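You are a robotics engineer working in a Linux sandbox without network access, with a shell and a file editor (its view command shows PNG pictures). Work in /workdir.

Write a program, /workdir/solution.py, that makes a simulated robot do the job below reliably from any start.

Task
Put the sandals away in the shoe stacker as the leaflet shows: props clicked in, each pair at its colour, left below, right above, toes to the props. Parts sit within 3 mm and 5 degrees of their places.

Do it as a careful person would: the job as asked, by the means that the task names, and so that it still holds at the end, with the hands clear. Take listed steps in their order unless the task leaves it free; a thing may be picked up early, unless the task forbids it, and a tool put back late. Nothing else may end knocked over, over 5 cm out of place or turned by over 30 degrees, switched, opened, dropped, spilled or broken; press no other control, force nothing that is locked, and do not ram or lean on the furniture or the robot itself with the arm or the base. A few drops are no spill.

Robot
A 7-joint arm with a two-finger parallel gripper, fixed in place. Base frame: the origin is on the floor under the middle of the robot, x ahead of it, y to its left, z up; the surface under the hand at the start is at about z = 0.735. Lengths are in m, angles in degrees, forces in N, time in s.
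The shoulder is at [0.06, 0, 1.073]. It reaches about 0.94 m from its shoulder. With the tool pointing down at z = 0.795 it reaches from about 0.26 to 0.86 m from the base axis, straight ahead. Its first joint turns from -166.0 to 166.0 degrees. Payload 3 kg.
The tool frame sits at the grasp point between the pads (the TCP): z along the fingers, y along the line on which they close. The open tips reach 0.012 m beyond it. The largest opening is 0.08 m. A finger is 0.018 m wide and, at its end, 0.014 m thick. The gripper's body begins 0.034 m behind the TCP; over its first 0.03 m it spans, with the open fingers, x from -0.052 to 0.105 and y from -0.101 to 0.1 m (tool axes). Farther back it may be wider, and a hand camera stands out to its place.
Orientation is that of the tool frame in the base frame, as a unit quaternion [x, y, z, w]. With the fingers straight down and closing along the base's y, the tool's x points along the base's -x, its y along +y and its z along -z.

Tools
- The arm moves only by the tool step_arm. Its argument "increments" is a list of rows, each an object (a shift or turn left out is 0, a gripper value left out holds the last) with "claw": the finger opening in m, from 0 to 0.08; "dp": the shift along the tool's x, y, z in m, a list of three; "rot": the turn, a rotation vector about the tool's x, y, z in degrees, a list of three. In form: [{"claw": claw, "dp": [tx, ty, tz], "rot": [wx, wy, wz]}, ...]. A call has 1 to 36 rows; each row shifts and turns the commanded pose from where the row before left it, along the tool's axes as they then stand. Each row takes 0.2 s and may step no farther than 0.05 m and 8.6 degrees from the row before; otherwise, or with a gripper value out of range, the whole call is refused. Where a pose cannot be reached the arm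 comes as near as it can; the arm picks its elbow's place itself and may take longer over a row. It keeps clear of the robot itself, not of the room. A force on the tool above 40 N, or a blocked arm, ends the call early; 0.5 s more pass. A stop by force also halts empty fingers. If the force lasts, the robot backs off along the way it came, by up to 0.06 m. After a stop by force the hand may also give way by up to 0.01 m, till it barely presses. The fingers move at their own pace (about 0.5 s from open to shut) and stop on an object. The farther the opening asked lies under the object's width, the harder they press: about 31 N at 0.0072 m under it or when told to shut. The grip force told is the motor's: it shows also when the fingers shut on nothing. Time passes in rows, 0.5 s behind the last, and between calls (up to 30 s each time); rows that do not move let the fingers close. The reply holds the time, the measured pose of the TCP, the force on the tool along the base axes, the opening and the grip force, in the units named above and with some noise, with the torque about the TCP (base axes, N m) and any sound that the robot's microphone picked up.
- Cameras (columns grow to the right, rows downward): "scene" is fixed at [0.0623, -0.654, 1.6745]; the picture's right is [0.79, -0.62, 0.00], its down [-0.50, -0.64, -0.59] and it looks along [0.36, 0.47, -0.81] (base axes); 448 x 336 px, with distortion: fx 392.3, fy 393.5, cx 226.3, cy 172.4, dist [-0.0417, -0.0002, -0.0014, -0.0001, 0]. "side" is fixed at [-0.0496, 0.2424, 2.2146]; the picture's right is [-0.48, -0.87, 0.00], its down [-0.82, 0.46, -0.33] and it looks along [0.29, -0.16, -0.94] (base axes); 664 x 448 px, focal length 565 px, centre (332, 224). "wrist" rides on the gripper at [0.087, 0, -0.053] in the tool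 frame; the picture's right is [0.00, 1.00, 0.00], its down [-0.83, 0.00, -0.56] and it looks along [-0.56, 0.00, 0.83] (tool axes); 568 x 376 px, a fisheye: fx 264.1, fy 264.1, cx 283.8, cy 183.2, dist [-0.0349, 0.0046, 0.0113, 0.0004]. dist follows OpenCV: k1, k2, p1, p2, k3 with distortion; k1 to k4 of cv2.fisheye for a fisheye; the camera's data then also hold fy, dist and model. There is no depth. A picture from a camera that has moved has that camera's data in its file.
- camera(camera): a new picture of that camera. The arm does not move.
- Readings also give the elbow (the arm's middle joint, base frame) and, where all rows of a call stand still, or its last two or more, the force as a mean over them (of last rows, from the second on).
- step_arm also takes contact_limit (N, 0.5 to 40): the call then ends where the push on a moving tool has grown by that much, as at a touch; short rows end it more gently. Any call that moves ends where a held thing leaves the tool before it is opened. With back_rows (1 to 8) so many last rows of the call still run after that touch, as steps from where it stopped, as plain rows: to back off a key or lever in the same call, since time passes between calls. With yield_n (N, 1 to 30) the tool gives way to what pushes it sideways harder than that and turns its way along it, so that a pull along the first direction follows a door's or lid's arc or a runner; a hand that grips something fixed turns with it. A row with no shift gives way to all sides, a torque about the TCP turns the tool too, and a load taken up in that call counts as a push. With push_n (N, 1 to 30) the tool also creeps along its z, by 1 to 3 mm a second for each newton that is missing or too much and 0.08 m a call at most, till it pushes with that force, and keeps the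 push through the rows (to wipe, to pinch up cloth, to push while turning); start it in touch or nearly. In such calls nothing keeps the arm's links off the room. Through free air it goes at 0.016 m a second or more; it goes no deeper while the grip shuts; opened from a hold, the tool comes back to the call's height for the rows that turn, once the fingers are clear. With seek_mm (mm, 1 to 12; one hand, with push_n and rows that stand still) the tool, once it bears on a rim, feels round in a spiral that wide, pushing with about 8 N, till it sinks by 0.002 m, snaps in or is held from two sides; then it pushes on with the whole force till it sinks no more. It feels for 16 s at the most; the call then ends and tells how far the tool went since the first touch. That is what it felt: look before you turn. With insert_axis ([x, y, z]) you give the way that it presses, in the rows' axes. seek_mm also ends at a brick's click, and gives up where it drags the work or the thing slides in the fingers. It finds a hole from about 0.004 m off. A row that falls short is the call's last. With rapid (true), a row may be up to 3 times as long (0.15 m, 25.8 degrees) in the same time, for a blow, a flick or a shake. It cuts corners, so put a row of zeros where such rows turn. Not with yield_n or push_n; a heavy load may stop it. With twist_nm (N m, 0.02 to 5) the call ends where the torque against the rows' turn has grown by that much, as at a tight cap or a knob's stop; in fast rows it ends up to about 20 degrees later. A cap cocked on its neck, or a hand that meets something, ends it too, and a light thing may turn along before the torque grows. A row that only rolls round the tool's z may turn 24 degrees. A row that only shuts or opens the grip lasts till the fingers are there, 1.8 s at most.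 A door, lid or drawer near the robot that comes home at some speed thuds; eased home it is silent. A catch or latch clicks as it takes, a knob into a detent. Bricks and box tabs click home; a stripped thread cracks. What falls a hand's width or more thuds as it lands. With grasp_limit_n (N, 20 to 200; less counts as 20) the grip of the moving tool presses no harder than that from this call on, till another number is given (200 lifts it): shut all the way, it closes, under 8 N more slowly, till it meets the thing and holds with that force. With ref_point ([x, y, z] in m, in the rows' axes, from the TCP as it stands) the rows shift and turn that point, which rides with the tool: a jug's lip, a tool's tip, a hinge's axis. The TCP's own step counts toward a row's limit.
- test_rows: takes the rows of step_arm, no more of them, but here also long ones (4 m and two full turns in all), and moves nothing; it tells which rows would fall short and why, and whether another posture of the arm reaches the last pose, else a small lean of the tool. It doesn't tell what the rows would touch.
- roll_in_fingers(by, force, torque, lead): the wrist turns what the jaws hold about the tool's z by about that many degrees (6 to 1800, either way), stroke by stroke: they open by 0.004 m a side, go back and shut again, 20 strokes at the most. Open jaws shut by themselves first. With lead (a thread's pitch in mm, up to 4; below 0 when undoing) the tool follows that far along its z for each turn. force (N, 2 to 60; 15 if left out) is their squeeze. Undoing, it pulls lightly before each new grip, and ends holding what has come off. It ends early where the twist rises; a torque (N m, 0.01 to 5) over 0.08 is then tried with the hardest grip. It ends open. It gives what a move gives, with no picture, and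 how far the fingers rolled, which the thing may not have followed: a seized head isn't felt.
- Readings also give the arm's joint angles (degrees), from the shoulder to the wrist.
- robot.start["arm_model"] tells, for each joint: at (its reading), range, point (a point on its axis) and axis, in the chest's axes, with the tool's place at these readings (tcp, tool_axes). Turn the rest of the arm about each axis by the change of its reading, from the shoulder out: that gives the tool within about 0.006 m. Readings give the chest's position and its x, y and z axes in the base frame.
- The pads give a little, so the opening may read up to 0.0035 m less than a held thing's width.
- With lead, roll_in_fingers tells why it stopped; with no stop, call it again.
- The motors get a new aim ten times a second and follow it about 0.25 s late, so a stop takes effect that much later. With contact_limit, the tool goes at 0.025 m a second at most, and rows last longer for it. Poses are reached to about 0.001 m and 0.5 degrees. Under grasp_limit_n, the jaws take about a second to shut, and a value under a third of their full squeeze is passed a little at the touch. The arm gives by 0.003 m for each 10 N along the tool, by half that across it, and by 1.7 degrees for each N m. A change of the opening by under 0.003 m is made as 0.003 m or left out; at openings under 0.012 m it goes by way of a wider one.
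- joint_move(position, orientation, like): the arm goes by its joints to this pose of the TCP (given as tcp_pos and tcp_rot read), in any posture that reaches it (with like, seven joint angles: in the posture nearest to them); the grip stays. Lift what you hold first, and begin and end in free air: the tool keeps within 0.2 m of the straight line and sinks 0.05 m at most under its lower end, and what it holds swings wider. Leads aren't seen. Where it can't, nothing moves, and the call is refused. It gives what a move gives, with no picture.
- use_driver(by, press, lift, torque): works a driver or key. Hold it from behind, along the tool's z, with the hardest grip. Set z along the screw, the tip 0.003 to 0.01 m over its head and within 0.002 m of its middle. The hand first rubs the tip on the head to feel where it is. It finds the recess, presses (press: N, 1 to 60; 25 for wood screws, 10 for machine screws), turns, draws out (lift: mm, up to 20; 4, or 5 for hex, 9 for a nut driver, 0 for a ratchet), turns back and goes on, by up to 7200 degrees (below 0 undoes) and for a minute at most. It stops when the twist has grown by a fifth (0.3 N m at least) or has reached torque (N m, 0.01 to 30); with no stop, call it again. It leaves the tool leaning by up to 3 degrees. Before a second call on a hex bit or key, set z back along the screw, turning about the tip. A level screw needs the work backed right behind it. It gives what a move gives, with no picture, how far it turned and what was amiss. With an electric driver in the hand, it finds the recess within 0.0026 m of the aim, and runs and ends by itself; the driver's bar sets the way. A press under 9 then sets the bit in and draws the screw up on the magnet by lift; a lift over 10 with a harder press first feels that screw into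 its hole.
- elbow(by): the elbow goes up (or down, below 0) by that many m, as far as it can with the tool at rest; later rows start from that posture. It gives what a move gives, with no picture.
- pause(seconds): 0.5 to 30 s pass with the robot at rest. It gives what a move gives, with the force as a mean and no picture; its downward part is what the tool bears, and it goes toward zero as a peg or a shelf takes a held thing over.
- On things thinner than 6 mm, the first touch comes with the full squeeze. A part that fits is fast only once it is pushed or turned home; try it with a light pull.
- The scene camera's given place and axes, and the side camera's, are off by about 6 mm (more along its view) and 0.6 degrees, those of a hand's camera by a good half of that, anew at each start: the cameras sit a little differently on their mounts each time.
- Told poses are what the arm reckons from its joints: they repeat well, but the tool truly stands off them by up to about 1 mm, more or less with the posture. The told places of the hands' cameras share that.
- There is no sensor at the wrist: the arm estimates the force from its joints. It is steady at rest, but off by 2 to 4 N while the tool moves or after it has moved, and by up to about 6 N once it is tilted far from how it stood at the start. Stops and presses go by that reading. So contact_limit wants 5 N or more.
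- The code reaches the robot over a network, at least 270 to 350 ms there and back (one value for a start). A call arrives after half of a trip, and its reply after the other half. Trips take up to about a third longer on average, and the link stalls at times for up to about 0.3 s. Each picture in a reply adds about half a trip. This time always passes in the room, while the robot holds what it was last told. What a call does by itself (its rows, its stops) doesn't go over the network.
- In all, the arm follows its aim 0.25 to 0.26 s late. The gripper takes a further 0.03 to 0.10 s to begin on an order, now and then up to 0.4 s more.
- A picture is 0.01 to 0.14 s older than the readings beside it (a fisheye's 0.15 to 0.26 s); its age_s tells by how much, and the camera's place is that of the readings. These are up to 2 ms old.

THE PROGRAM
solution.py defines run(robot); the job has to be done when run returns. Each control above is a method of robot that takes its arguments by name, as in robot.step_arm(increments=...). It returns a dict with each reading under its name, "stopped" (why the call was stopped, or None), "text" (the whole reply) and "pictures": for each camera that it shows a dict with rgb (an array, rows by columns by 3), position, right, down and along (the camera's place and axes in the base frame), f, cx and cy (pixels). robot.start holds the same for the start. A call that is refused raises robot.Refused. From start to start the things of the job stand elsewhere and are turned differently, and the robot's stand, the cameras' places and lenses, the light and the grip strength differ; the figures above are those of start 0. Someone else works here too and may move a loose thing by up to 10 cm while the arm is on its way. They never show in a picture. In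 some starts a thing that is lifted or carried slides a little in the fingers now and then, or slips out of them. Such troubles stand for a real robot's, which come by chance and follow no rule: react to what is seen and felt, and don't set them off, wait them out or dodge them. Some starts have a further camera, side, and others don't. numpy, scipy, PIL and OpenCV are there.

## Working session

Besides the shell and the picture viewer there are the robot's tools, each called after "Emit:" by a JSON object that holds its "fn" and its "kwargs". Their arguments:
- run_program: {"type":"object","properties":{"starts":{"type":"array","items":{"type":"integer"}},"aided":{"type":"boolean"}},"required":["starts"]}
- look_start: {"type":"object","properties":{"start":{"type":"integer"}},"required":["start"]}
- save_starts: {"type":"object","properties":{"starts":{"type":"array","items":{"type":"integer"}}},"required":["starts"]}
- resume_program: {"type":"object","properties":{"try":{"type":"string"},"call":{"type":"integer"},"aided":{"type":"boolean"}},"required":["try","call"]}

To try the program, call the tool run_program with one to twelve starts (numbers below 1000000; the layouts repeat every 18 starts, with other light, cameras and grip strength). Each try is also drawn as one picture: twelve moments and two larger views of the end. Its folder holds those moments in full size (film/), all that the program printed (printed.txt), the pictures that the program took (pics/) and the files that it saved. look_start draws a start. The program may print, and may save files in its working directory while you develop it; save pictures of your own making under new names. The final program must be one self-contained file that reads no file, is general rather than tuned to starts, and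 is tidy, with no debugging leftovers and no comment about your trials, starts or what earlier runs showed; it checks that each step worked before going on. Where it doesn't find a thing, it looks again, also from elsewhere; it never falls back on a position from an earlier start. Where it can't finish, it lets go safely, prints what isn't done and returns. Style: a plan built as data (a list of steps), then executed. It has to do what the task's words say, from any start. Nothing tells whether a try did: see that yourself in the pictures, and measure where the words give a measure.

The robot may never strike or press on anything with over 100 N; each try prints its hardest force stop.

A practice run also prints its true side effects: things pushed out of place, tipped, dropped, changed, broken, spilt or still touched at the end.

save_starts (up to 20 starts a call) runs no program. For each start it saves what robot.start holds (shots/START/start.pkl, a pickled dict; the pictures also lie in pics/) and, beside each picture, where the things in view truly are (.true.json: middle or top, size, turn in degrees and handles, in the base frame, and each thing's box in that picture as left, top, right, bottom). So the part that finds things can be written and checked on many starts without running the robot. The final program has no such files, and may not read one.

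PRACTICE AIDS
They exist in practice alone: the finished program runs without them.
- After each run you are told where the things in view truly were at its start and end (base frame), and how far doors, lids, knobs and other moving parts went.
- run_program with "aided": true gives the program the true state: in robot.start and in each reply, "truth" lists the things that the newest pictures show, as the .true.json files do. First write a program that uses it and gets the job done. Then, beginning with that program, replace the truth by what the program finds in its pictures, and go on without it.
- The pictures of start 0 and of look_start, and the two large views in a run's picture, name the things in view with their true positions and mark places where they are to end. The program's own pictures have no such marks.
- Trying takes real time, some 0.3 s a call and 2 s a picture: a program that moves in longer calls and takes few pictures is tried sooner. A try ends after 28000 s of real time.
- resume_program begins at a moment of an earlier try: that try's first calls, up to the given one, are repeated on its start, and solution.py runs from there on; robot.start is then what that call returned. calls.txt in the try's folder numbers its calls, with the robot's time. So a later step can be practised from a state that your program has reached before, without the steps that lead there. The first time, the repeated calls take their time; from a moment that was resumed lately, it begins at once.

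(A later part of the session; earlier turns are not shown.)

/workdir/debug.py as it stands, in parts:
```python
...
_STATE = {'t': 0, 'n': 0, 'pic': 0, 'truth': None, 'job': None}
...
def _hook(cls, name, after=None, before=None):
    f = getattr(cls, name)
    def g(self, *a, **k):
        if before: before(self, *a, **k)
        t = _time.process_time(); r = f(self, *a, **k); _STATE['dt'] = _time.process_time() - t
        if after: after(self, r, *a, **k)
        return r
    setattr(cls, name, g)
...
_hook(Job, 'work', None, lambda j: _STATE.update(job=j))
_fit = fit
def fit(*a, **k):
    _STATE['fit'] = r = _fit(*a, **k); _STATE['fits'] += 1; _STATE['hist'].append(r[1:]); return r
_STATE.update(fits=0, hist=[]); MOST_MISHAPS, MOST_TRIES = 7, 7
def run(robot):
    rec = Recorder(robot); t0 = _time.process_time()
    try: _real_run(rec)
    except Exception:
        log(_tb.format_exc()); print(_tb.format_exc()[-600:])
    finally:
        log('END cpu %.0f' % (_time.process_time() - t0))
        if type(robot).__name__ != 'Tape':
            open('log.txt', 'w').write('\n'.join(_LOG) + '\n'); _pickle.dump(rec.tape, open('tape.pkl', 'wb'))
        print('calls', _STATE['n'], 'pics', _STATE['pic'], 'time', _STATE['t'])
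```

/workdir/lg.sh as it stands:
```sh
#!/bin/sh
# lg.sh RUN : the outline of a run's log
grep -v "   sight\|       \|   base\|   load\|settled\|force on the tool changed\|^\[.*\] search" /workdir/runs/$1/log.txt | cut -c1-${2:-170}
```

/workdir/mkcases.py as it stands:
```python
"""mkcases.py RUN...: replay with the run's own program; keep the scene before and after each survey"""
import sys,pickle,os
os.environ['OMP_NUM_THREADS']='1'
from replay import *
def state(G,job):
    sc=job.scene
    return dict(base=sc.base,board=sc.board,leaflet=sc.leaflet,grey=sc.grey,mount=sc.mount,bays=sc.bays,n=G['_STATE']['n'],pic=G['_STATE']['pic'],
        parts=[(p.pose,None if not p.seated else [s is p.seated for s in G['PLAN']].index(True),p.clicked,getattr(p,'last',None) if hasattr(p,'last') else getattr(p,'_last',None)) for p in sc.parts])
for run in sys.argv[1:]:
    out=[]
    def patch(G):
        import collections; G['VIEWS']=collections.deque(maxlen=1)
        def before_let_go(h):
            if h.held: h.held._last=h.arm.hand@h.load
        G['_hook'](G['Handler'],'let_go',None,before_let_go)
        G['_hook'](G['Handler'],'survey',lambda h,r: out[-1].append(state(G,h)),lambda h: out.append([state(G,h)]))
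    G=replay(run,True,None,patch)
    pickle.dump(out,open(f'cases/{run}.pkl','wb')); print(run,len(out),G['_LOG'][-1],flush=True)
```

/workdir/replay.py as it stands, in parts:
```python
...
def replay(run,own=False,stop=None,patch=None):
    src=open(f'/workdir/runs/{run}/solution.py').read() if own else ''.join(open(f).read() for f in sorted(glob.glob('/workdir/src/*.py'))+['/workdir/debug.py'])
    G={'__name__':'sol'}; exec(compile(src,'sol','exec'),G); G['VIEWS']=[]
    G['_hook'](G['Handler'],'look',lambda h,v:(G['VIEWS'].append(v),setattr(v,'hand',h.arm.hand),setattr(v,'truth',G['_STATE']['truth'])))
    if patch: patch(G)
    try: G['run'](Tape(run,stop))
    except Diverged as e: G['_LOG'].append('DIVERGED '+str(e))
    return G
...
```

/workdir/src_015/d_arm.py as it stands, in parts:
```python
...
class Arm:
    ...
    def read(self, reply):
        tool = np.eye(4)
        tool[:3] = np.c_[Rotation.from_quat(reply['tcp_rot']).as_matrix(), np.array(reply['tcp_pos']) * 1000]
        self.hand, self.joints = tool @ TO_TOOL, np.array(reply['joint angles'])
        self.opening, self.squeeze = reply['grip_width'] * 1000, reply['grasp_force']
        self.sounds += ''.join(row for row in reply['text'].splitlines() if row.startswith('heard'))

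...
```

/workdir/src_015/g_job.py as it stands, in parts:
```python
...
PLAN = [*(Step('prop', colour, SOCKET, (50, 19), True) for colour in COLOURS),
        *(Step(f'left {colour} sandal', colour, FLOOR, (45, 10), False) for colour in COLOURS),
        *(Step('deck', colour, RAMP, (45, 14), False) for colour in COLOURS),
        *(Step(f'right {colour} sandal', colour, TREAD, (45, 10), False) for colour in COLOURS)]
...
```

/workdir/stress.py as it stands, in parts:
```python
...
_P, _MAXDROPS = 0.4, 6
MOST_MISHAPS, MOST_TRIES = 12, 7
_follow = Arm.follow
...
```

```bash
cd /workdir; ./lg.sh 016_start79 200 | grep -n "DROP\|TILTED\|TROUBLE\|stopover\|obstacle\|SURVEY" | head -50; echo; ./lg.sh 016_start87 200 | grep -n "DROP\|TILTED\|TROUBLE\|stopover\|obstacle\|SURVEY" | head -50; echo;  ./lg.sh 016_start89 200 | tail -n +30 | grep -v "lined up\|lowered"
```

```text
1:[  0 p0   0.0] SURVEY
48:[156 p35 270.9] DROP deck row 10 of 23 [-115.2   56.2   98.6   58.9    3.6   -0.1]
49:[157 p35 274.5] TROUBLE <run_path>.Trouble: it slipped out of the fingers [412.3 102.2 866.5  53.1   4.7  -0.1] w 80.0
50:[161 p35 280.6] SURVEY
53:[196 p46 336.4] stopover deck (array([-107.8,   -1.6,   25.8,   90. ,   11.2,    0. ]), array([-174.3,  175. ,  -14.4,   90.1,    0. ,    0. ])) 30.9s
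56:[205 p47 383.6] DROP deck row 10 of 14 [-174.3  175.    74.8   90.1    0.     0. ]
57:[206 p47 387.5] TROUBLE <run_path>.Trouble: it slipped out of the fingers [ 374.6  160.5  843.3 -179.6   11.3    0.2] w 80.0
58:[210 p47 394.4] SURVEY
86:[332 p75 622.1] DROP right red sandal row 9 of 26 [-37.8 380.6 104.1  83.4   2.1  -0.5]
88:[333 p75 626.1] TROUBLE <run_path>.Trouble: it slipped out of the fingers [508.9 432.6 875.   77.4   2.9  -0.1] w 80.0
89:[337 p75 632.5] SURVEY
93:[379 p87 714.8] DROP right red sandal row 18 of 23 [-18.4 142.7 107.6  12.1  10.9   0.1]
94:[380 p87 720.6] TROUBLE <run_path>.Trouble: it slipped out of the fingers [506.  209.3 874.3   5.8  11.9   0.3] w 80.0
95:[384 p87 726.9] SURVEY
96:[441 p106 848.8] TILTED red beach sandal 165 [-37.6 200.8  -1.3] 20.0 [0.717, 0.798]
98:[441 p106 848.8] TROUBLE <run_path>.Trouble: no right red sandal is to be seen [487.4 493.  998.   69.8 -22.1  -0. ] w 56.0
99:[442 p106 880.2] SURVEY
100:[499 p125 1004.1] TILTED red beach sandal 165 [-37.7 200.8  -1.3] 20.0 [0.717, 0.798]
102:[499 p125 1004.1] TROUBLE <run_path>.Trouble: no right red sandal is to be seen [488.2 492.9 999.5  69.8 -21.9   0.1] w 56.0
103:[500 p125 1035.6] SURVEY
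104:[557 p144 1159.9] TILTED red beach sandal 165 [-37.6 200.8  -1.3] 20.0 [0.717, 0.798]
106:[557 p144 1159.9] TROUBLE <run_path>.Trouble: no right red sandal is to be seen [487.2 493.5 997.6  69.8 -22.3   0.4] w 56.0
107:[558 p144 1191.4] SURVEY
108:[615 p163 1315.6] TILTED red beach sandal 165 [-37.6 200.9  -1.3] 20.0 [0.717, 0.798]
110:[615 p163 1315.6] TROUBLE <run_path>.Trouble: no right red sandal is to be seen [487.3 493.4 997.4  69.8 -21.9  -0. ] w 56.0
111:[616 p163 1347.0] SURVEY
112:[673 p182 1471.3] TILTED red beach sandal 165 [-37.6 200.9  -1.3] 20.0 [0.717, 0.798]
114:[673 p182 1471.3] TROUBLE <run_path>.Trouble: no right red sandal is to be seen [487.4 493.9 997.2  70.  -22.1  -0. ] w 56.0
115:[674 p182 1502.8] SURVEY
116:[731 p201 1626.8] TILTED red beach sandal 165 [-37.6 200.9  -1.3] 20.0 [0.717, 0.798]
118:[731 p201 1626.8] TROUBLE <run_path>.Trouble: no right red sandal is to be seen [487.7 493.8 997.1  69.8 -22.2  -0.4] w 56.0

1:[  0 p0   0.0] SURVEY
6:[ 28 p9  41.8] TILTED blue beach sandal 5 [161.6 343.8   1.5] -45.0 [0.733, 0.786]
10:[ 37 p10  73.0] DROP prop row 8 of 21 [-114.3 -104.2   66.5  -69.4   -0.    -0.1]
11:[ 38 p10  76.2] TROUBLE <run_path>.Trouble: it slipped out of the fingers [552.7  -1.  876.5 -62.3  -0.2  -0.4] w 80.0
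12:[ 42 p10  82.7] SURVEY
13:[ 75 p21 132.1] TILTED blue beach sandal 5 [161.5 343.8   1.5] -45.0 [0.733, 0.786]
14:[ 75 p21 132.1] TILTED deck prop 90 [-191.  -158.6   -7.5] -85.0 [0.743, 0.759]
16:[ 75 p21 132.1] stopover prop None 5.1s
17:[ 75 p21 132.1] obstacle to prop : prop False 0.5s
18:[ 75 p21 132.1] stopover prop (array([ 0.,  0., 52., -0.,  0.,  0.]), array([ -73.7, -274.4,  -14.6,   90. ,    0. ,    0. ])) 1.9s
21:[ 90 p23 178.8] stopover prop (array([  7.8,   0. ,  58.6,  -0. , -78.8,   0. ]), array([-173.7, -149.5,  -14.5,  120. ,    0. ,    0. ])) 2.9s
42:[155 p34 297.3] DROP prop row 5 of 20 [ -61.5 -260.9   58.6   83.1   -0.4   -0.2]
43:[156 p34 299.9] TROUBLE <run_path>.Trouble: it slipped out of the fingers [ 598.8 -154.8  874.8   76.1   -0.5   -0.5] w 80.0
44:[160 p34 306.1] SURVEY
46:[195 p45 367.1] TILTED blue beach sandal 5 [161.8 343.1   1.5] -45.0 [0.733, 0.786]
57:[225 p50 433.3] DROP left yellow sandal row 26 of 27 [-0. -0. 45. -0. -0.  0.]
58:[226 p50 440.6] TROUBLE <run_path>.Trouble: it slipped out of the fingers [626.   95.6 820.6 179.8 -11.6  -0. ] w 79.8
59:[230 p50 447.6] SURVEY
60:[264 p61 504.6] TILTED blue beach sandal 5 [161.5 343.2   1.5] -45.0 [0.733, 0.786]
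75:[306 p70 586.5] stopover left blue sandal (array([ 36. ,  -1.4,  30.4, -90. , -45. ,   0. ]), array([-174.4,  325.5,  -14.4,   89.9,    0. ,    0. ])) 14.0s
78:[316 p71 623.1] DROP left blue sandal row 19 of 43 [  62.6  359.4   79.6 -140.6   -2.2   -1.6]
79:[317 p71 628.7] TROUBLE <run_path>.Trouble: it slipped out of the fingers [668.7 429.5 866.8 122.3 -43.4  -2. ] w 79.8
80:[321 p71 635.2] SURVEY
82:[355 p82 692.1] stopover left blue sandal (array([ -8. ,   2.2,  15.1,  -0. , -12. ,   0. ]), array([-174. ,  275.5,  -14.4,   89.9,    0. ,    0. ])) 3.2s
85:[365 p83 727.6] DROP left blue sandal row 17 of 30 [-80.1 312.8  74.8 143.7   0.    0.2]
86:[366 p83 733.3] TROUBLE <run_path>.Trouble: it slipped out of the fingers [558.2 395.6 848.  136.7 -12.5   0.4] w 79.8
87:[370 p83 739.8] SURVEY
89:[427 p102 869.2] TROUBLE <run_path>.Trouble: no left blue sandal is to be seen [572.2 477.9 999.4  69.8 -22.    0.1] w 55.7
90:[428 p102 900.6] SURVEY
92:[485 p121 1027.7] TROUBLE <run_path>.Trouble: no left blue sandal is to be seen [570.2 478.2 998.1  70.1 -22.1  -0.3] w 55.7
93:[486 p121 1059.2] SURVEY
95:[543 p140 1186.7] TROUBLE <run_path>.Trouble: no left blue sandal is to be seen [ 571.   478.2 1000.2   70.2  -21.7    0.3] w 55.7
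96:[544 p140 1218.2] SURVEY
98:[601 p159 1345.3] TROUBLE <run_path>.Trouble: no left blue sandal is to be seen [571.8 478.1 999.7  70.1 -21.9   0.3] w 55.7
99:[602 p159 1376.8] SURVEY
101:[659 p178 1504.4] TROUBLE <run_path>.Trouble: no left blue sandal is to be seen [572.  477.5 999.   69.8 -22.2   0.3] w 55.7
102:[660 p178 1535.9] SURVEY
104:[717 p197 1663.2] TROUBLE <run_path>.Trouble: no left blue sandal is to be seen [573.4 477.8 999.2  69.5 -22.   -0. ] w 55.7

[ 94 p22 185.1]  picked [-0.6 -0.8  1.  -0.1  0.2  0.1] w 35.6 f 13.1 [ 78.  39.  17. 116. -24.  28. -44.]
[ 95 p22 185.1] DROP left yellow sandal row 6 of 29 [-185.3  402.8  123.5  -67.8    0.     0. ]
[ 96 p22 188.2]    >> step_arm ['heard: thud'] F [0.8, -0.5, 1.7]
[ 96 p22 188.2] TROUBLE <run_path>.Trouble: it slipped out of the fingers [ -7.8 580.6 894.9 157.3  -0.1  -0.2] w 79.6
[100 p22 194.3] SURVEY
[133 p33 250.5] TILTED blue beach sandal 4 [162.8 342.6   2.5] -168.0 [0.734, 0.786]
[133 p33 250.5] STEP left yellow sandal yellow
[133 p33 250.5]  approach left yellow sandal [-185.5  403.7  -15.1  -68.3   -0.2   -0.3] grip [-21.    2.2  13.5 180.    0.    0. ] 68 strain 1.3
[141 p34 276.9]  picked [-0.4  0.3  1.2  0.   0.1  0.1] w 35.2 f 11.9 [ 87.  38.   9. 117. -11.  26. -52.]
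[142 p34 276.9] DROP left yellow sandal row 18 of 29 [-55.6 124.4 123.8 -21.4  -0.1  -0.1]
[143 p34 282.4]    >> step_arm ['heard: thud'] F [0.5, 1.3, 0.6]
[143 p34 282.4] TROUBLE <run_path>.Trouble: it slipped out of the fingers [ 304.9  445.6  894.8 -152.1    0.    -0.4] w 79.9
[147 p34 288.7] SURVEY
[181 p45 347.0] TILTED blue beach sandal 4 [162.7 342.7   2.5] -168.0 [0.734, 0.786]
[181 p45 347.0] STEP left yellow sandal yellow
[181 p45 347.0]  approach left yellow sandal [-64.5 143.   -0.8 -23.3  -0.2   0.5] grip [36.  0. 19. -0.  0.  0.] 76 strain 8.0
[189 p46 372.9]  picked [-0.8 -0.3 -0.1 -0.1  0.3  0. ] w 46.2 f 8.6 [ 70.  31.  -7. 126.  10.  24.  34.]
[199 p49 386.6]  INSPECT left yellow sandal yellow True [ 0.1 -0.2 -0.2 -0.2 -0.4  0.5]
[199 p49 386.6] STEP left red sandal red
[199 p49 386.6]  approach left red sandal [  72.3 -426.7  -14.7   78.6    0.3    0.6] grip [-21.    2.2  13.5  -0.    0.    0. ] 68 strain 0.3
[207 p50 402.2]  picked [-0.5 -0.5 -0.2  0.   0.  -0.3] w 36.1 f 13.0 [  12.   60.   -2.   71.    2.   49. -112.]
[220 p53 422.4]  INSPECT left red sandal red True [-0.8 -1.1 -0.1 -0.1 -0.1 -0.8]
[220 p53 422.4] STEP left blue sandal blue
[220 p53 422.4] stopover left blue sandal (array([ 36.,  17.,  27., -90.,   0.,   0.]), array([-174.5,  274.8,  -14.5,   90.1,    0. ,    0. ])) 3.2s
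[220 p53 422.4]  approach left blue sandal [160.5 343.6 -18.3 146.7   3.6   1.6] grip [ 36.  17.  27. -90.   0.   0.] 50 strain 4.3
[228 p54 441.1]  picked [-0.3  0.1  0.6  0.1  0.3  0. ] w 23.1 f 24.4 [ 68.  72.  12.  47. -10.  65. -24.]
[229 p54 441.1] DROP left blue sandal row 18 of 21 [-174.5  274.8   60.6   90.1    0.     0. ]
[230 p54 446.6]    >> step_arm ['heard: thud'] F [0.1, 0.8, 1.1]
[230 p54 446.6] TROUBLE <run_path>.Trouble: it slipped out of the fingers [ 70.7 500.1 830.2  45.1  -0.2   0.1] w 80.1
[234 p54 453.8] SURVEY
[267 p65 507.1] STEP left blue sandal blue
[267 p65 507.1]  approach left blue sandal [-175.2  268.6  -14.8   90.4   -0.3   -0.8] grip [-21.    2.2  13.5  -0.    0.    0. ] 68 strain 1.7
[270 p66 530.7] TROUBLE <run_path>.Trouble: the left blue sandal is not where it was [142.4 447.1 835.9 135.2  -0.4  -0.8] w 42.9
[271 p66 533.3] SURVEY
[304 p77 589.3] STEP left blue sandal blue
[304 p77 589.3]  approach left blue sandal [-173.5  290.6  -14.5   90.9   -0.3   -0.7] grip [-21.    2.2  13.5  -0.    0.    0. ] 68 strain 0.4
[312 p78 620.6]  picked [-0.4  0.2 -0.4  0.1  0.3  0.1] w 35.6 f 12.6 [ 72.  28.   9. 137. -20.  16. -37.]
[313 p78 620.6] DROP left blue sandal row 10 of 27 [-133.5  209.   124.7   71.4   -0.6   -0.4]
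[314 p78 624.7]    >> step_arm ['heard: thud'] F [-0.1, -0.2, 2.0]
[314 p78 624.7] TROUBLE <run_path>.Trouble: it slipped out of the fingers [217.1 437.2 895.8 109.8  -0.8  -0.3] w 80.1
[318 p78 630.8] SURVEY
[351 p89 685.6] STEP left blue sandal blue
[351 p89 685.6] stopover deck None 1.7s
[351 p89 685.6] obstacle to deck : right red sandal False 0.1s
[351 p89 685.6] stopover right red sandal (array([-21. ,  -2.2,  13.5,  -0. ,   0. ,   0. ]), array([-24.4, 350.3, -14.5,   0.1,  -0. ,   0. ])) 2.1s
[351 p89 685.6]  approach right red sandal [ -32.2  359.2  -14.5 -141.4    0.2   -0.6] grip [-21.   -2.2  13.5  -0.    0.    0. ] 68 strain 0.0
[360 p90 720.8]  picked [ 0.2  0.  -0.2 -0.3 -0.1 -0.2] w 36.1 f 13.1 [  56.   54.   30.   93.  -36.   43. -161.]
[368 p91 737.6] stopover deck None 2.4s
[368 p91 737.6] obstacle to deck : left red sandal True 0.1s
[368 p91 737.6] stopover left red sandal (array([-21. ,   2.2,  13.5,  -0. ,   0. ,   0. ]), array([  51.3, -349.7,  -14.6,   90.1,    0. ,    0. ])) 3.3s
[368 p91 737.6]  approach left red sandal [-0.8 98.9 -0.1 -0.8  0.1 -0.1] grip [-21.    2.2  13.5  -0.    0.    0. ] 68 strain 0.0
[376 p92 757.5]  picked [ 1.   0.2  0.4 -0.4 -0.2 -0.1] w 35.4 f 10.4 [ 70.  32.  -9. 126.  10.  23.   9.]
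[383 p93 771.9] stopover deck None 2.0s
[383 p93 771.9] TROUBLE <run_path>.Trouble: the hand cannot get at the deck [724.3 190.5 757.3 135.3   0.4   0. ] w 56.3
[384 p93 777.2] SURVEY
[408 p101 817.5] STEP left red sandal red
[408 p101 817.5]  approach left red sandal [  52.5 -349.5  -14.4   90.1   -0.2    0.4] grip [-21.    2.2  13.5  -0.    0.    0. ] 68 strain 0.0
[416 p102 836.7]  picked [ 0.2  1.5  0.1 -0.  -0.2  0.1] w 34.8 f 14.9 [  17.   50.   -1.   91.    2.   39. -120.]
[417 p102 836.7] DROP left red sandal row 13 of 29 [  37.4 -177.2  123.7   56.2    0.1    0.1]
[418 p102 841.2] TROUBLE <run_path>.Trouble: it slipped out of the fingers [554.2 313.8 893.5  95.5   0.3  -0.2] w 79.4
[422 p102 847.5] SURVEY
[455 p113 902.0] STEP left red sandal red
[455 p113 902.0]  approach left red sandal [  35.6 -193.7   -2.7   53.9    2.4    2.3] grip [-21.    2.2  13.5  -0.    0.    0. ] 68 strain 0.0
[463 p114 927.2]  picked [-0.4 -0.1 -0.1  0.1  0.  -0.3] w 35.9 f 11.7 [ 29.  38.  -2. 113.   8.  31. -78.]
[477 p117 946.6]  INSPECT left red sandal red True [-0.1 -0.6 -0.2 -0.1  0.  -1.6]
[477 p117 946.6] STEP left blue sandal blue
[477 p117 946.6] stopover deck (array([-107.8,  -18.6,   25.8,  -90. ,  -11.3,    0. ]), array([-173.7, -150. ,  -14.5,   90.1,    0. ,    0. ])) 16.3s
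[477 p117 946.6]  approach deck [-179.3   39.6  -15.1  -90.    -0.2    0.4] grip [-107.8  -18.6   25.8  -90.   -11.3    0. ] 23.6 strain 7.3
[485 p118 980.6]  picked [ 0.  -0.5  0.3 -0.  -0.2  0.2] w 5.3 f 27.3 [ 67.  22.  -5. 148. -87.   2. -77.]
[492 p119 995.6] stopover left blue sandal (array([ 36.,   0.,  31., -90.,   0.,   0.]), array([  51.6, -349.7,  -14.6,   90.1,    0. ,    0. ])) 1.9s
[492 p119 995.6]  approach left blue sandal [-143.4  229.7  -15.2   73.3   -0.1    1.8] grip [ 36.   0.  31. -90.   0.   0.] 50 strain 4.2
[500 p120 1012.9]  picked [-0.5  0.4  0.3  0.4 -0.1  0.3] w 19.6 f 26.7 [ 76.  28.   4. 133.  -6.  19.  56.]
[505 p121 1029.0] stopover deck None 1.4s
[505 p121 1029.0] obstacle to deck : left red sandal True 0.2s
[505 p121 1029.0] stopover left red sandal None 1.6s
[505 p121 1029.0] obstacle to left red sandal : left yellow sandal True 0.0s
[505 p121 1029.0] stopover left yellow sandal (array([-21. ,   2.2,  13.5, 180. ,   0. ,   0. ]), array([-174.2,  150. ,  -14.5,  -89.9,   -0. ,   -0. ])) 4.7s
[505 p121 1029.0]  approach left yellow sandal [ 0.1 -0.2 -0.2  0.5  0.4 -0.2] grip [-21.    2.2  13.5 180.    0.    0. ] 68 strain 0.1
[508 p122 1044.7] TROUBLE <run_path>.Trouble: the left yellow sandal is not where it was [ 426.2  419.4  848.8 -134.5   -0.6    0.3] w 43.3
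[509 p122 1047.2] SURVEY
[543 p133 1105.9] TILTED blue beach sandal 26 [-28.   12.9 132.5] -9.0 [0.835, 0.945]
[543 p133 1105.9] TILTED blue beach sandal 25 [-23.8 -22.5 132.5] 59.0 [0.837, 0.944]
[543 p133 1105.9] TILTED blue beach sandal 20 [ 12.3 -31.7 133.5] 127.0 [0.843, 0.939]
[543 p133 1105.9] STEP left yellow sandal yellow
[546 p134 1141.1]  INSPECT left yellow sandal yellow True [ 0.  -0.1 -0.3 -0.  -0.2  0.6]
[546 p134 1141.1] STEP left blue sandal blue
[546 p134 1141.1] stopover left blue sandal (array([-21. ,   2.2,  13.5,  -0. ,   0. ,   0. ]), array([  51.5, -349.8,  -14.6,   90.1,    0. ,    0. ])) 1.7s
[546 p134 1141.1]  approach left blue sandal [-26.7 220.8  -5.9  37.1  -0.1   0. ] grip [-21.    2.2  13.5  -0.    0.    0. ] 68 strain 0.0
[554 p135 1156.1]  picked [ 1.2  0.2  0.7  0.   0.  -0.3] w 35.6 f 11.5 [ 53.  35.  16. 121. -21.  27.   3.]
[561 p136 1171.2] stopover deck None 1.3s
[561 p136 1171.2] obstacle to deck : left red sandal True 0.1s
[561 p136 1171.2] stopover left red sandal None 1.6s
[561 p136 1171.2] obstacle to left red sandal : left yellow sandal True 0.0s
[561 p136 1171.2] stopover left yellow sandal (array([-21. ,   2.2,  13.5, 180. ,   0. ,   0. ]), array([-174.2,  149.9,  -14.5,  -89.9,   -0. ,   -0. ])) 4.3s
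[561 p136 1171.2]  approach left yellow sandal [ 0.  -0.1 -0.3  0.6  0.2 -0. ] grip [-21.    2.2  13.5 180.    0.    0. ] 68 strain 0.1
[569 p137 1193.2]  picked [ 0.1  1.1  0.3 -0.3  0.2  0.1] w 35.6 f 10.9 [  14.   36.   31.  127.  -38.   27. -150.]
[576 p138 1206.4] stopover left red sandal None 1.6s
[576 p138 1206.4] TROUBLE <run_path>.Trouble: the hand cannot get at the left red sandal [183.5 416.6 757.5 135.   -0.1  -0.4] w 56.1
[577 p138 1211.0] SURVEY
[577 p138 1211.0] REGROUP [ 17.5  -4.2  57.  149.4   5.7  33.1 -65.4]
[603 p146 1255.8] STEP left yellow sandal yellow
[603 p146 1255.8]  approach left yellow sandal [-173.4  150.5  -15.   -88.9   -0.5   -1.1] grip [-21.    2.2  13.5 180.    0.    0. ] 68 strain 3.0
[611 p147 1274.9]  picked [-0.9  0.1  0.1 -0.2 -0.1  0. ] w 35.2 f 11.4 [ 61.  24.   8. 147. -17.  10. -50.]
[621 p150 1290.4]  INSPECT left yellow sandal yellow True [ 0.1  0.8 -0.1  0.3  0.3  0.4]
[621 p150 1290.4] STEP left blue sandal blue
[621 p150 1290.4]  approach left blue sandal [  51.6 -350.   -14.4   89.3   -0.4   -1. ] grip [-21.    2.2  13.5  -0.    0.    0. ] 68 strain 0.4
[629 p151 1305.4]  picked [ 0.3 -0.3  0.5  0.1 -0.1  0.2] w 35.4 f 11.7 [  22.   50.   -7.   92.    9.   38. -124.]
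[630 p151 1305.4] DROP left blue sandal row 25 of 26 [   0. -100.   45.   -0.    0.   -0.]
[631 p151 1312.2] TROUBLE <run_path>.Trouble: it slipped out of the fingers [481.4 331.  815.4  44.8  -0.3  -0. ] w 79.6
[635 p151 1319.7] SURVEY
[668 p162 1373.0] STEP left blue sandal blue
[671 p163 1388.1]  INSPECT left blue sandal blue False [-2.4  1.6  0.6  0.   0.6  0. ]
[671 p163 1388.1]  approach left blue sandal [ -2.4 -98.4   0.6   0.   -0.6   0. ] grip [-21.    2.2  13.5  -0.    0.    0. ] 68 strain 0.0
[679 p164 1400.3]  picked [-0.4  0.  -0.6 -0.2  0.3  0.3] w 35.6 f 12.9 [ 54.  31. -14. 128.  17.  24. -18.]
[693 p167 1418.3]  INSPECT left blue sandal blue True [-0.7 -0.5  0.8  0.2  0.5 -1.8]
[693 p167 1418.3] END cpu 316
```

```bash
cd /workdir; cat t13.py; cat t33.py; python3 t13.py 016_start87 83 84 85 86 87 88 && cp v/a.png v/b.png; python3 t13.py 016_start89 120 121 122 123 124 125
```

```text
from dev import *
run=sys.argv[1]; R=recorded(run); ims=[]
for k in sys.argv[2:]:
    ims.append(R[int(k)-1][0]['rgb'][::-1,::-1,::-1].copy()); cv2.putText(ims[-1],k,(5,20),0,0.7,(0,255,0),2)
sheet(ims,3 if len(ims)>4 else 2)
"""t33.py RUN:pic[:x:y] ... : zoomed crops round a point in the base's frame"""
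from dev import *
ims=[]
for a in sys.argv[1:]:
    run,pics,x,y=a.split(':'); run='0'+run.replace('_','_start'); R=recorded(run); tr=[t for r in R for t in (r[3] or []) if t['name']=='stacker base'][-1]; B=truth_pose(tr)
    for k in pics.split(','):
        v=mkview(R[int(k)-1],Scene()); c=v.project(apply(B,np.array([[float(x),float(y),10]])))[0]
        o=np.clip((c-(100,80)).astype(int),0,[368,216]); im=cv2.resize(v.raw[o[1]:o[1]+160,o[0]:o[0]+200][::-1,::-1,::-1],None,fx=2,fy=2,interpolation=cv2.INTER_CUBIC)
        cv2.putText(im,f'{run[4:]} {k}',(4,16),0,0.5,(0,255,0),1); ims.append(im)
sheet(ims,4)
```

View /workdir/v/b.png

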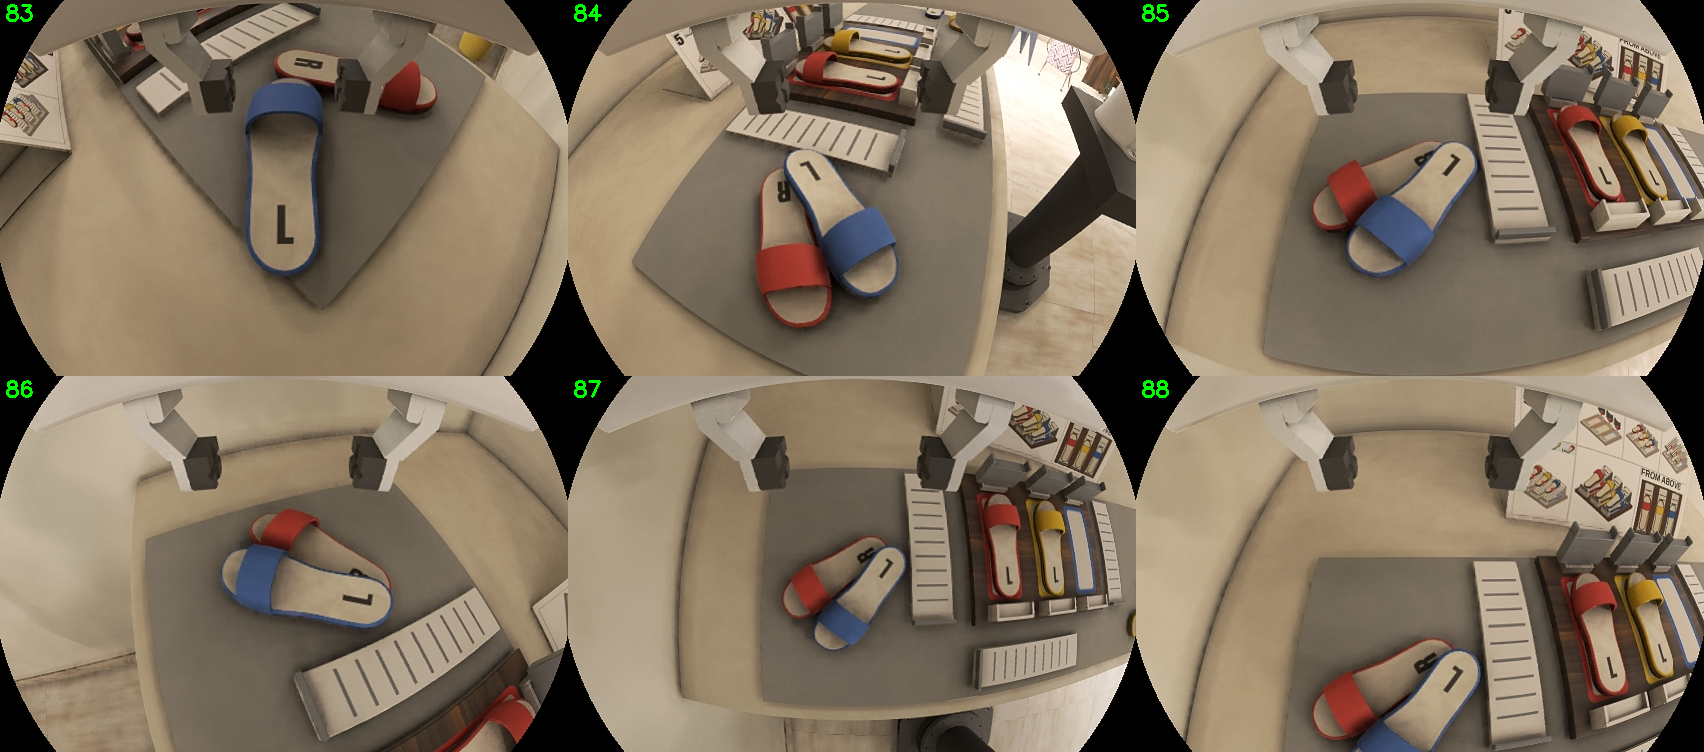

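View /workdir/v/a.png

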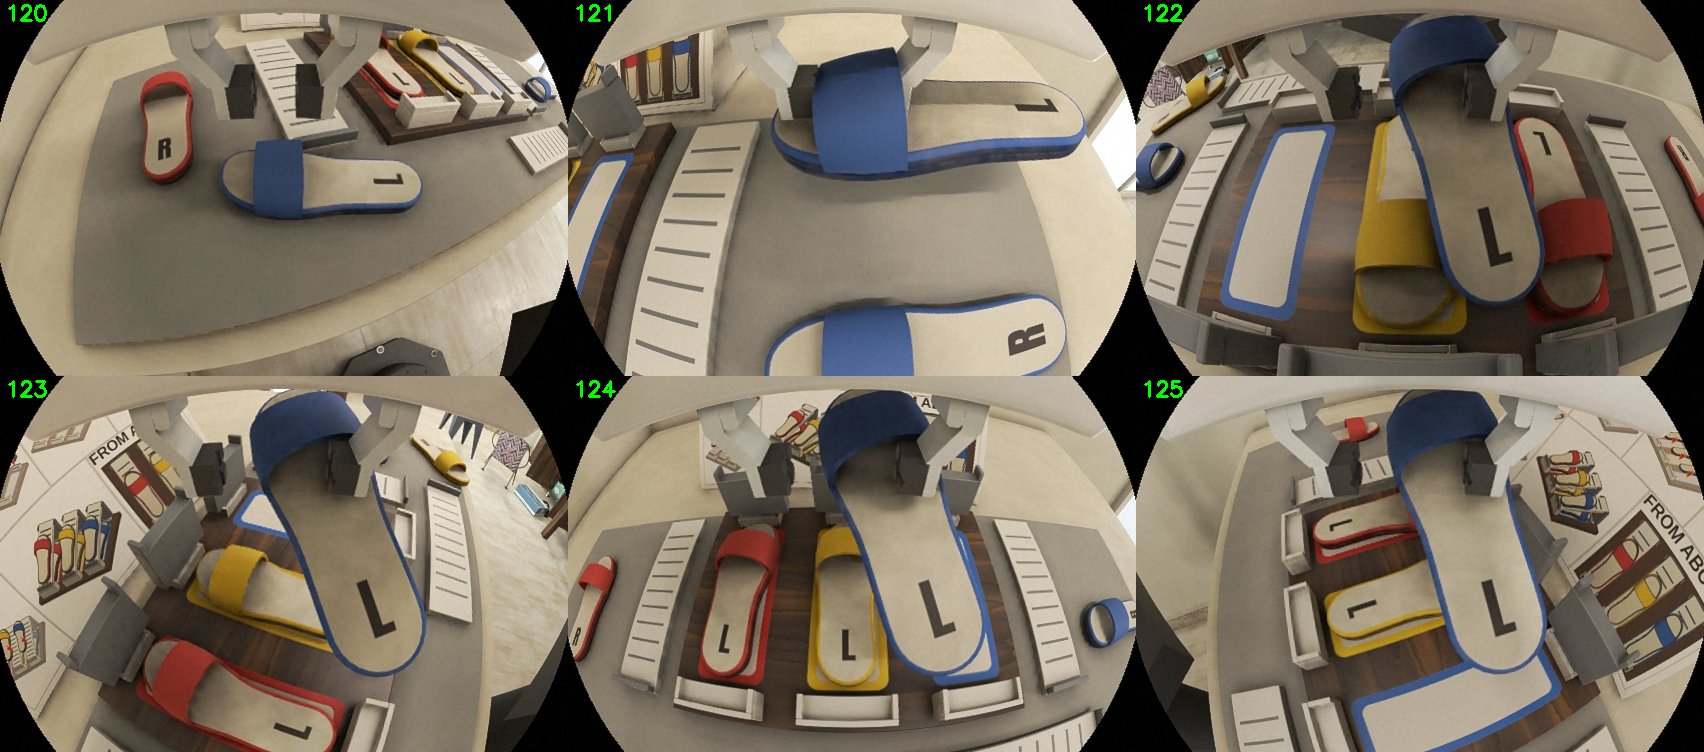

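```bash
cd /workdir; export OMP_NUM_THREADS=1; cat replay.py; time (printf "%s\n" 016_start87 016_start79 016_start89 016_start75 016_start73| xargs -P2 -n1 python3 mkcases.py)
```

```text
"""replay.py RUN [own]: run the current (or the run's own) program on a recorded tape until it diverges"""
import pickle,sys,glob,numpy as np,cv2
class Diverged(BaseException): pass
class Tape:
    replay=True
    class Refused(Exception): pass
    def __init__(s,run,stop=None):
        s.tape=pickle.load(open(f'/workdir/runs/{run}/tape.pkl','rb')); s.i=0; s.start=s.unpack(s.tape[0][2]); s.stop=stop; s.pics=0
    def unpack(s,r):
        r=dict(r); r['pictures']={k:dict(p,rgb=cv2.imdecode(np.frombuffer(p['rgb'],np.uint8),1)) for k,p in r['pictures'].items()}; return r
    def __getattr__(s,name):
        def call(**kw):
            s.i+=1
            if s.stop is not None and s.pics>=s.stop and name!='test_rows': raise Diverged('stop')
            if s.i>=len(s.tape) or s.tape[s.i][0]!=name: raise Diverged(f'{s.i} {name} vs {s.tape[min(s.i,len(s.tape)-1)][0]}')
            r=s.tape[s.i][2]; s.pics+=name=='camera'
            if isinstance(r,str): raise s.Refused(r)
            return s.unpack(r)
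        return call
def replay(run,own=False,stop=None,patch=None):
    src=open(f'/workdir/runs/{run}/solution.py').read() if own else ''.join(open(f).read() for f in sorted(glob.glob('/workdir/src/*.py'))+['/workdir/debug.py'])
    G={'__name__':'sol'}; exec(compile(src,'sol','exec'),G); G['VIEWS']=[]
    G['_hook'](G['Handler'],'look',lambda h,v:(G['VIEWS'].append(v),setattr(v,'hand',h.arm.hand),setattr(v,'truth',G['_STATE']['truth'])))
    if patch: patch(G)
    try: G['run'](Tape(run,stop))
    except Diverged as e: G['_LOG'].append('DIVERGED '+str(e))
    return G
if __name__=='__main__':
    G=replay(sys.argv[1],len(sys.argv)>2); print('\n'.join(G['_LOG']))
Still running in the background as job /tmp/bash_jobs.1000/3f14638ee4cd (pid 7225).
```

```bash
cd /workdir; ./lg.sh 016_start75 200 | grep -v "lined up\|lowered" | sed -n 1,200p | grep -B12 -A22 "cannot get" ; ./lg.sh 016_start73 200 | grep -v "lined up\|lowered" | grep -B14 -A14 "met something"
```

```text
[ 43 p10  87.8] SURVEY
[ 76 p21 136.9] TILTED deck prop 83 [ 66.1 -15.5  15.8] -174.0 [0.755, 0.792]
[ 76 p21 136.9] STEP prop yellow
[ 76 p21 136.9] stopover prop (array([  7.4,   0. ,  45.1,  -0. , -67.5,   0. ]), array([-173.7, -124.7,  -14.5,  150. ,    0. ,   -0. ])) 2.9s
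[ 76 p21 136.9]  approach prop [  43.8  -44.6   11.2 -128.8   78.1    9.1] grip [  7.4   0.   45.1  -0.  -67.5   0. ] 80 strain 9.2
[ 85 p22 178.1]  picked [ 0.2 -0.1  0.3  0.  -0.1 -0.2] w 69.3 f 24.1 [  27.   47.   32.  100.  -51.   55. -187.]
[ 86 p22 178.1] DROP prop row 14 of 38 [  -6.2  -54.7   78.  -146.9   63.9    7.4]
[ 87 p22 182.6] TROUBLE <run_path>.Trouble: it slipped out of the fingers [ 426.1  436.1  862.6 -105.8   -6.4    7.1] w 79.9
[ 91 p22 188.6] SURVEY
[125 p33 245.6] TILTED deck prop 90 [ 32.1 -29.6   6.8] 167.0 [0.757, 0.773]
[125 p33 245.6] STEP prop yellow
[125 p33 245.6] stopover prop None 6.5s
[125 p33 245.6] TROUBLE <run_path>.Trouble: the hand cannot get at the prop [ 590.1  199.6 1008.2   45.   -24.    -0.1] w 79.9
[126 p33 269.4] SURVEY
[150 p41 306.6] TILTED deck prop 90 [ 32.2 -29.6   6.8] 167.0 [0.757, 0.773]
[150 p41 306.6] STEP prop yellow
[150 p41 306.6] stopover prop (array([  7.8,   0. ,  58.6,  -0. , -78.8,   0. ]), array([-173.7, -124.8,  -14.5,  150. ,    0. ,   -0. ])) 2.6s
[150 p41 306.6]  approach prop [   0.8  -49.1    7.1 -148.1   89.6   -0.2] grip [  7.8   0.   58.6  -0.  -78.8   0. ] 80 strain 11.0
[159 p42 331.8]  picked [ 0.1  0.5  0.4  0.3 -0.2  0.1] w 69.6 f 23.7 [  25.   46.   30.  102.  -34.   52. -183.]
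[166 p43 347.5] STEP prop yellow
[166 p43 347.5]  approach prop [-173.7 -124.8  -14.5  150.     0.    -0. ] grip [ 0.  0. 52. -0.  0.  0.] 80 strain 0.2
[174 p44 361.9]  picked [ 0.1  1.3  0.6  0.2 -0.1 -0.4] w 69.6 f 24.1 [  12.   13.   21.  157.  -22.   12. -140.]
[186 p46 382.2]    >> step_arm ['heard: snap'] F [-2.0, -7.6, 24.6]
[186 p46 382.2]  click True True [ 0.9  0.  -0.6  0.1 -0.4  0.2]
[190 p47 387.2]  INSPECT prop yellow True [ 0. -0.  0.  0.  0. -0.]
[190 p47 387.2] STEP prop red
[190 p47 387.2]  approach prop [-179.2  212.   -14.7  -90.5   -0.5   -0.4] grip [ 0.  0. 58. -0.  0.  0.] 80 strain 0.2
[198 p48 401.6]  picked [ 0.2  0.1  0.4 -0.2 -0.2  0. ] w 69.6 f 23.6 [ 49.  24.  30. 140. -31.  22. -29.]
[205 p50 414.9]    >> step_arm ['heard: snap'] F [-3.1, -6.2, 25.4]
[205 p50 414.9]  click True True [ 0.7  0.  -0.  -0.1 -0.3  0.2]
[209 p51 419.3]  INSPECT prop red True [-0.  0.  0.  0.  0. -0.]
[209 p51 419.3] STEP prop blue
[209 p51 419.3]  approach prop [-178.7 -210.7  -15.2  -90.3    0.2    0.2] grip [ 0.  0. 58. -0.  0.  0.] 80 strain 0.3
[217 p52 433.7]  picked [ 0.1  0.1 -0.5 -0.3 -0.2  0.1] w 69.6 f 24.2 [ 30.  12.  -3. 156.   1.  13.  71.]
[225 p54 448.1]    >> step_arm ['heard: snap'] F [-5.3, -5.8, 24.7]
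[441 p106 900.4]  INSPECT left blue sandal blue True [-0.4  1.2  1.4 -0.2  1.5  2.1]
[441 p106 900.4] STEP deck yellow
[441 p106 900.4]  approach deck [   3.1 -213.6  -14.9    0.5   -0.1   -0.6] grip [-40.    0.   13.2  -0.    0.    0. ] 74 strain 4.3
[449 p107 914.5]  picked [-0.1 -0.   0.2  0.3  0.2  0.4] w 57.2 f 41.4 [ 38.  28.  -7. 138.  13.  15. -26.]
[459 p110 928.7]  INSPECT deck yellow True [-0.8 -1.   0.6 -0.   0.5 -0.1]
[459 p110 928.7] STEP deck red
[459 p110 928.7]  approach deck [ -0.9 218.5 -14.8   0.6  -0.1   0.5] grip [-15.    0.   14.8 180.  -12.   -0. ] 74 strain 3.6
[467 p111 947.5]  picked [ 0.2 -0.  -0.4 -0.   0.   0.1] w 57.1 f 40.7 [  69.   35.    5.  124.  -39.   13. -115.]
[468 p111 947.5] DROP deck row 6 of 15 [ -1.2 218.3 118.7   0.5   0.    0.2]
[469 p111 950.4]    >> step_arm ['heard: thud'] F [1.7, -0.2, -0.5]
[469 p111 950.4] TROUBLE <run_path>.Trouble: it slipped out of the fingers [ 193.2  557.   892.7 -134.9  -12.1   -0.3] w 80.0
[473 p111 956.2] SURVEY
[507 p122 1012.7] STEP deck red
[507 p122 1012.7]  approach deck [  0.3 218.3 -14.8   0.4  -0.1   0.5] grip [-15.    0.   14.8 180.  -12.   -0. ] 74 strain 3.5
[515 p123 1053.2] TROUBLE <run_path>.Trouble: the fingers met something at the deck [ 194.4  558.3  766.2 -134.9  -12.    -0.2] w 73.9
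[516 p123 1056.0] SURVEY
[540 p131 1095.0] STEP deck red
[540 p131 1095.0]  approach deck [-14.2 279.7 -14.9   0.3  -0.1   1. ] grip [-15.    0.   14.8  -0.  -12.    0. ] 74 strain 3.4
[548 p132 1130.2]  picked [ 0.3 -0.1  0.6  0.1  0.2 -0. ] w 57.0 f 41.0 [ 84.  41.  -3. 106.  14.  44.  25.]
[558 p135 1143.7]  INSPECT deck red True [ 0.1  0.5  0.5 -0.2  0.5 -0.1]
[558 p135 1143.7] STEP deck blue
[558 p135 1143.7]  approach deck [-177.   149.2  -15.1  -89.6   -0.4   -0.8] grip [-27.    0.   14.8 180.  -12.   -0. ] 74 strain 5.8
[566 p136 1160.5]  picked [-0.6  0.6 -0.2 -0.2  0.3 -0. ] w 57.1 f 41.3 [ 88.  23.  -4. 144. -21.  22. -30.]
[576 p139 1175.9]  INSPECT deck blue True [ 0.  -0.9  1.2 -0.1  0.1 -0.1]
[576 p139 1175.9] STEP right yellow sandal yellow
[576 p139 1175.9]  approach right yellow sandal [-161.7 -356.8  -15.2   88.6   -1.3    3.5] grip [36.  0. 19. -0.  0.  0.] 76 strain 8.5
[584 p140 1192.1]  picked [-0.8 -0.6  0.5  0.1  0.1 -0.1] w 46.2 f 9.1 [  22.   21.   -9.  149.    5.   12. -125.]
[594 p143 1207.0]  INSPECT right yellow sandal yellow True [ 0.  -0.7  1.   0.   0.5 -0.3]
[594 p143 1207.0] STEP right red sandal red
```

```bash
cd /workdir; cat /tmp/bash_jobs.1000/3f14638ee4cd/stdout | tail -5; ps aux | grep mkcases | head; free -m
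```

```text
    try: G['run'](Tape(run,stop))
    except Diverged as e: G['_LOG'].append('DIVERGED '+str(e))
    return G
if __name__=='__main__':
    G=replay(sys.argv[1],len(sys.argv)>2); print('\n'.join(G['_LOG']))
agent     7230  0.0  0.0   3528  2416 ?        S    05:48   0:00 xargs -P2 -n1 python3 mkcases.py
agent     7413  0.0  0.0   4320  2660 ?        S    06:04   0:00 grep mkcases
               total        used        free      shared  buff/cache   available
Mem:            3984        1567        2363          13         290        2417
Swap:              0           0           0
```

```bash
cd /workdir; kill -- -$(cat /tmp/bash_jobs.1000/3f14638ee4cd/pid); export OMP_NUM_THREADS=1
python3 - <<'EOF'
s=open('mkcases.py').read()
s=s.replace("for run in sys.argv[1:]:\n    out=[]","for run in sys.argv[1:]:\n    out=[]; run,_,stop=run.partition(':')")
s=s.replace("G=replay(run,True,None,patch)","G=replay(run,True,int(stop) if stop else None,patch)")
open('mkcases.py','w').write(s)
s=open('debug.py').read()
s=s.replace("_fit = fit\n","""_CASES = []
def _state(job):
    sc = job.scene
    return dict(base=sc.base, board=sc.board, leaflet=sc.leaflet, grey=sc.grey, mount=sc.mount, bays=sc.bays, n=_STATE['n'], pic=_STATE['pic'],
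        parts=[(p.pose, None if not p.seated else [s is p.seated for s in PLAN].index(True), p.clicked, p.last) for p in sc.parts])
_hook(Handler, 'survey', lambda h, r: _CASES[-1].append(_state(h)), lambda h: _CASES.append([_state(h)]))
_fit = fit
""")
s=s.replace("_pickle.dump(rec.tape, open('tape.pkl', 'wb'))","_pickle.dump(rec.tape, open('tape.pkl', 'wb')); _pickle.dump(_CASES, open('cases.pkl', 'wb'))")
s=s.replace("MOST_MISHAPS, MOST_TRIES = 7, 7","MOST_MISHAPS = 7")
open('debug.py','w').write(s)
s=open('stress.py').read()
s=s.replace("MOST_MISHAPS, MOST_TRIES = 12, 7","MOST_MISHAPS = 10")
open('stress.py','w').write(s)
EOF
time (printf "%s\n" 016_start87:85 016_start79:89 016_start75:42 016_start89:140 | xargs -P2 -n1 timeout 560 python3 mkcases.py)
```

```text
Looking again: it slipped out of the fingers
Looking again: it slipped out of the fingers
Looking again: it slipped out of the fingers
Looking again: it slipped out of the fingers
Looking again: it slipped out of the fingers
calls 377 pics 85 time 753.3
016_start87 6 DIVERGED stop
Looking again: it slipped out of the fingers
Looking again: it slipped out of the fingers
Looking again: it slipped out of the fingers
Looking again: it slipped out of the fingers
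calls 391 pics 89 time 736.2
016_start79 5 DIVERGED stop
Looking again: it slipped out of the fingers
Looking again: it slipped out of the fingers
Looking again: the hand cannot get at the prop
calls 154 pics 42 time 322.8
016_start75 4 DIVERGED stop
Looking again: it slipped out of the fingers
Looking again: it slipped out of the fingers
Looking again: it slipped out of the fingers
Looking again: the left blue sandal is not where it was
Looking again: it slipped out of the fingers
Looking again: the hand cannot get at the deck
Looking again: it slipped out of the fingers
Looking again: the left yellow sandal is not where it was
Looking again: the hand cannot get at the left red sandal
calls 586 pics 140 time 1226.2
016_start89 10 DIVERGED stop
real	7m57.678s
user	11m6.337s
sys	0m4.075s
```

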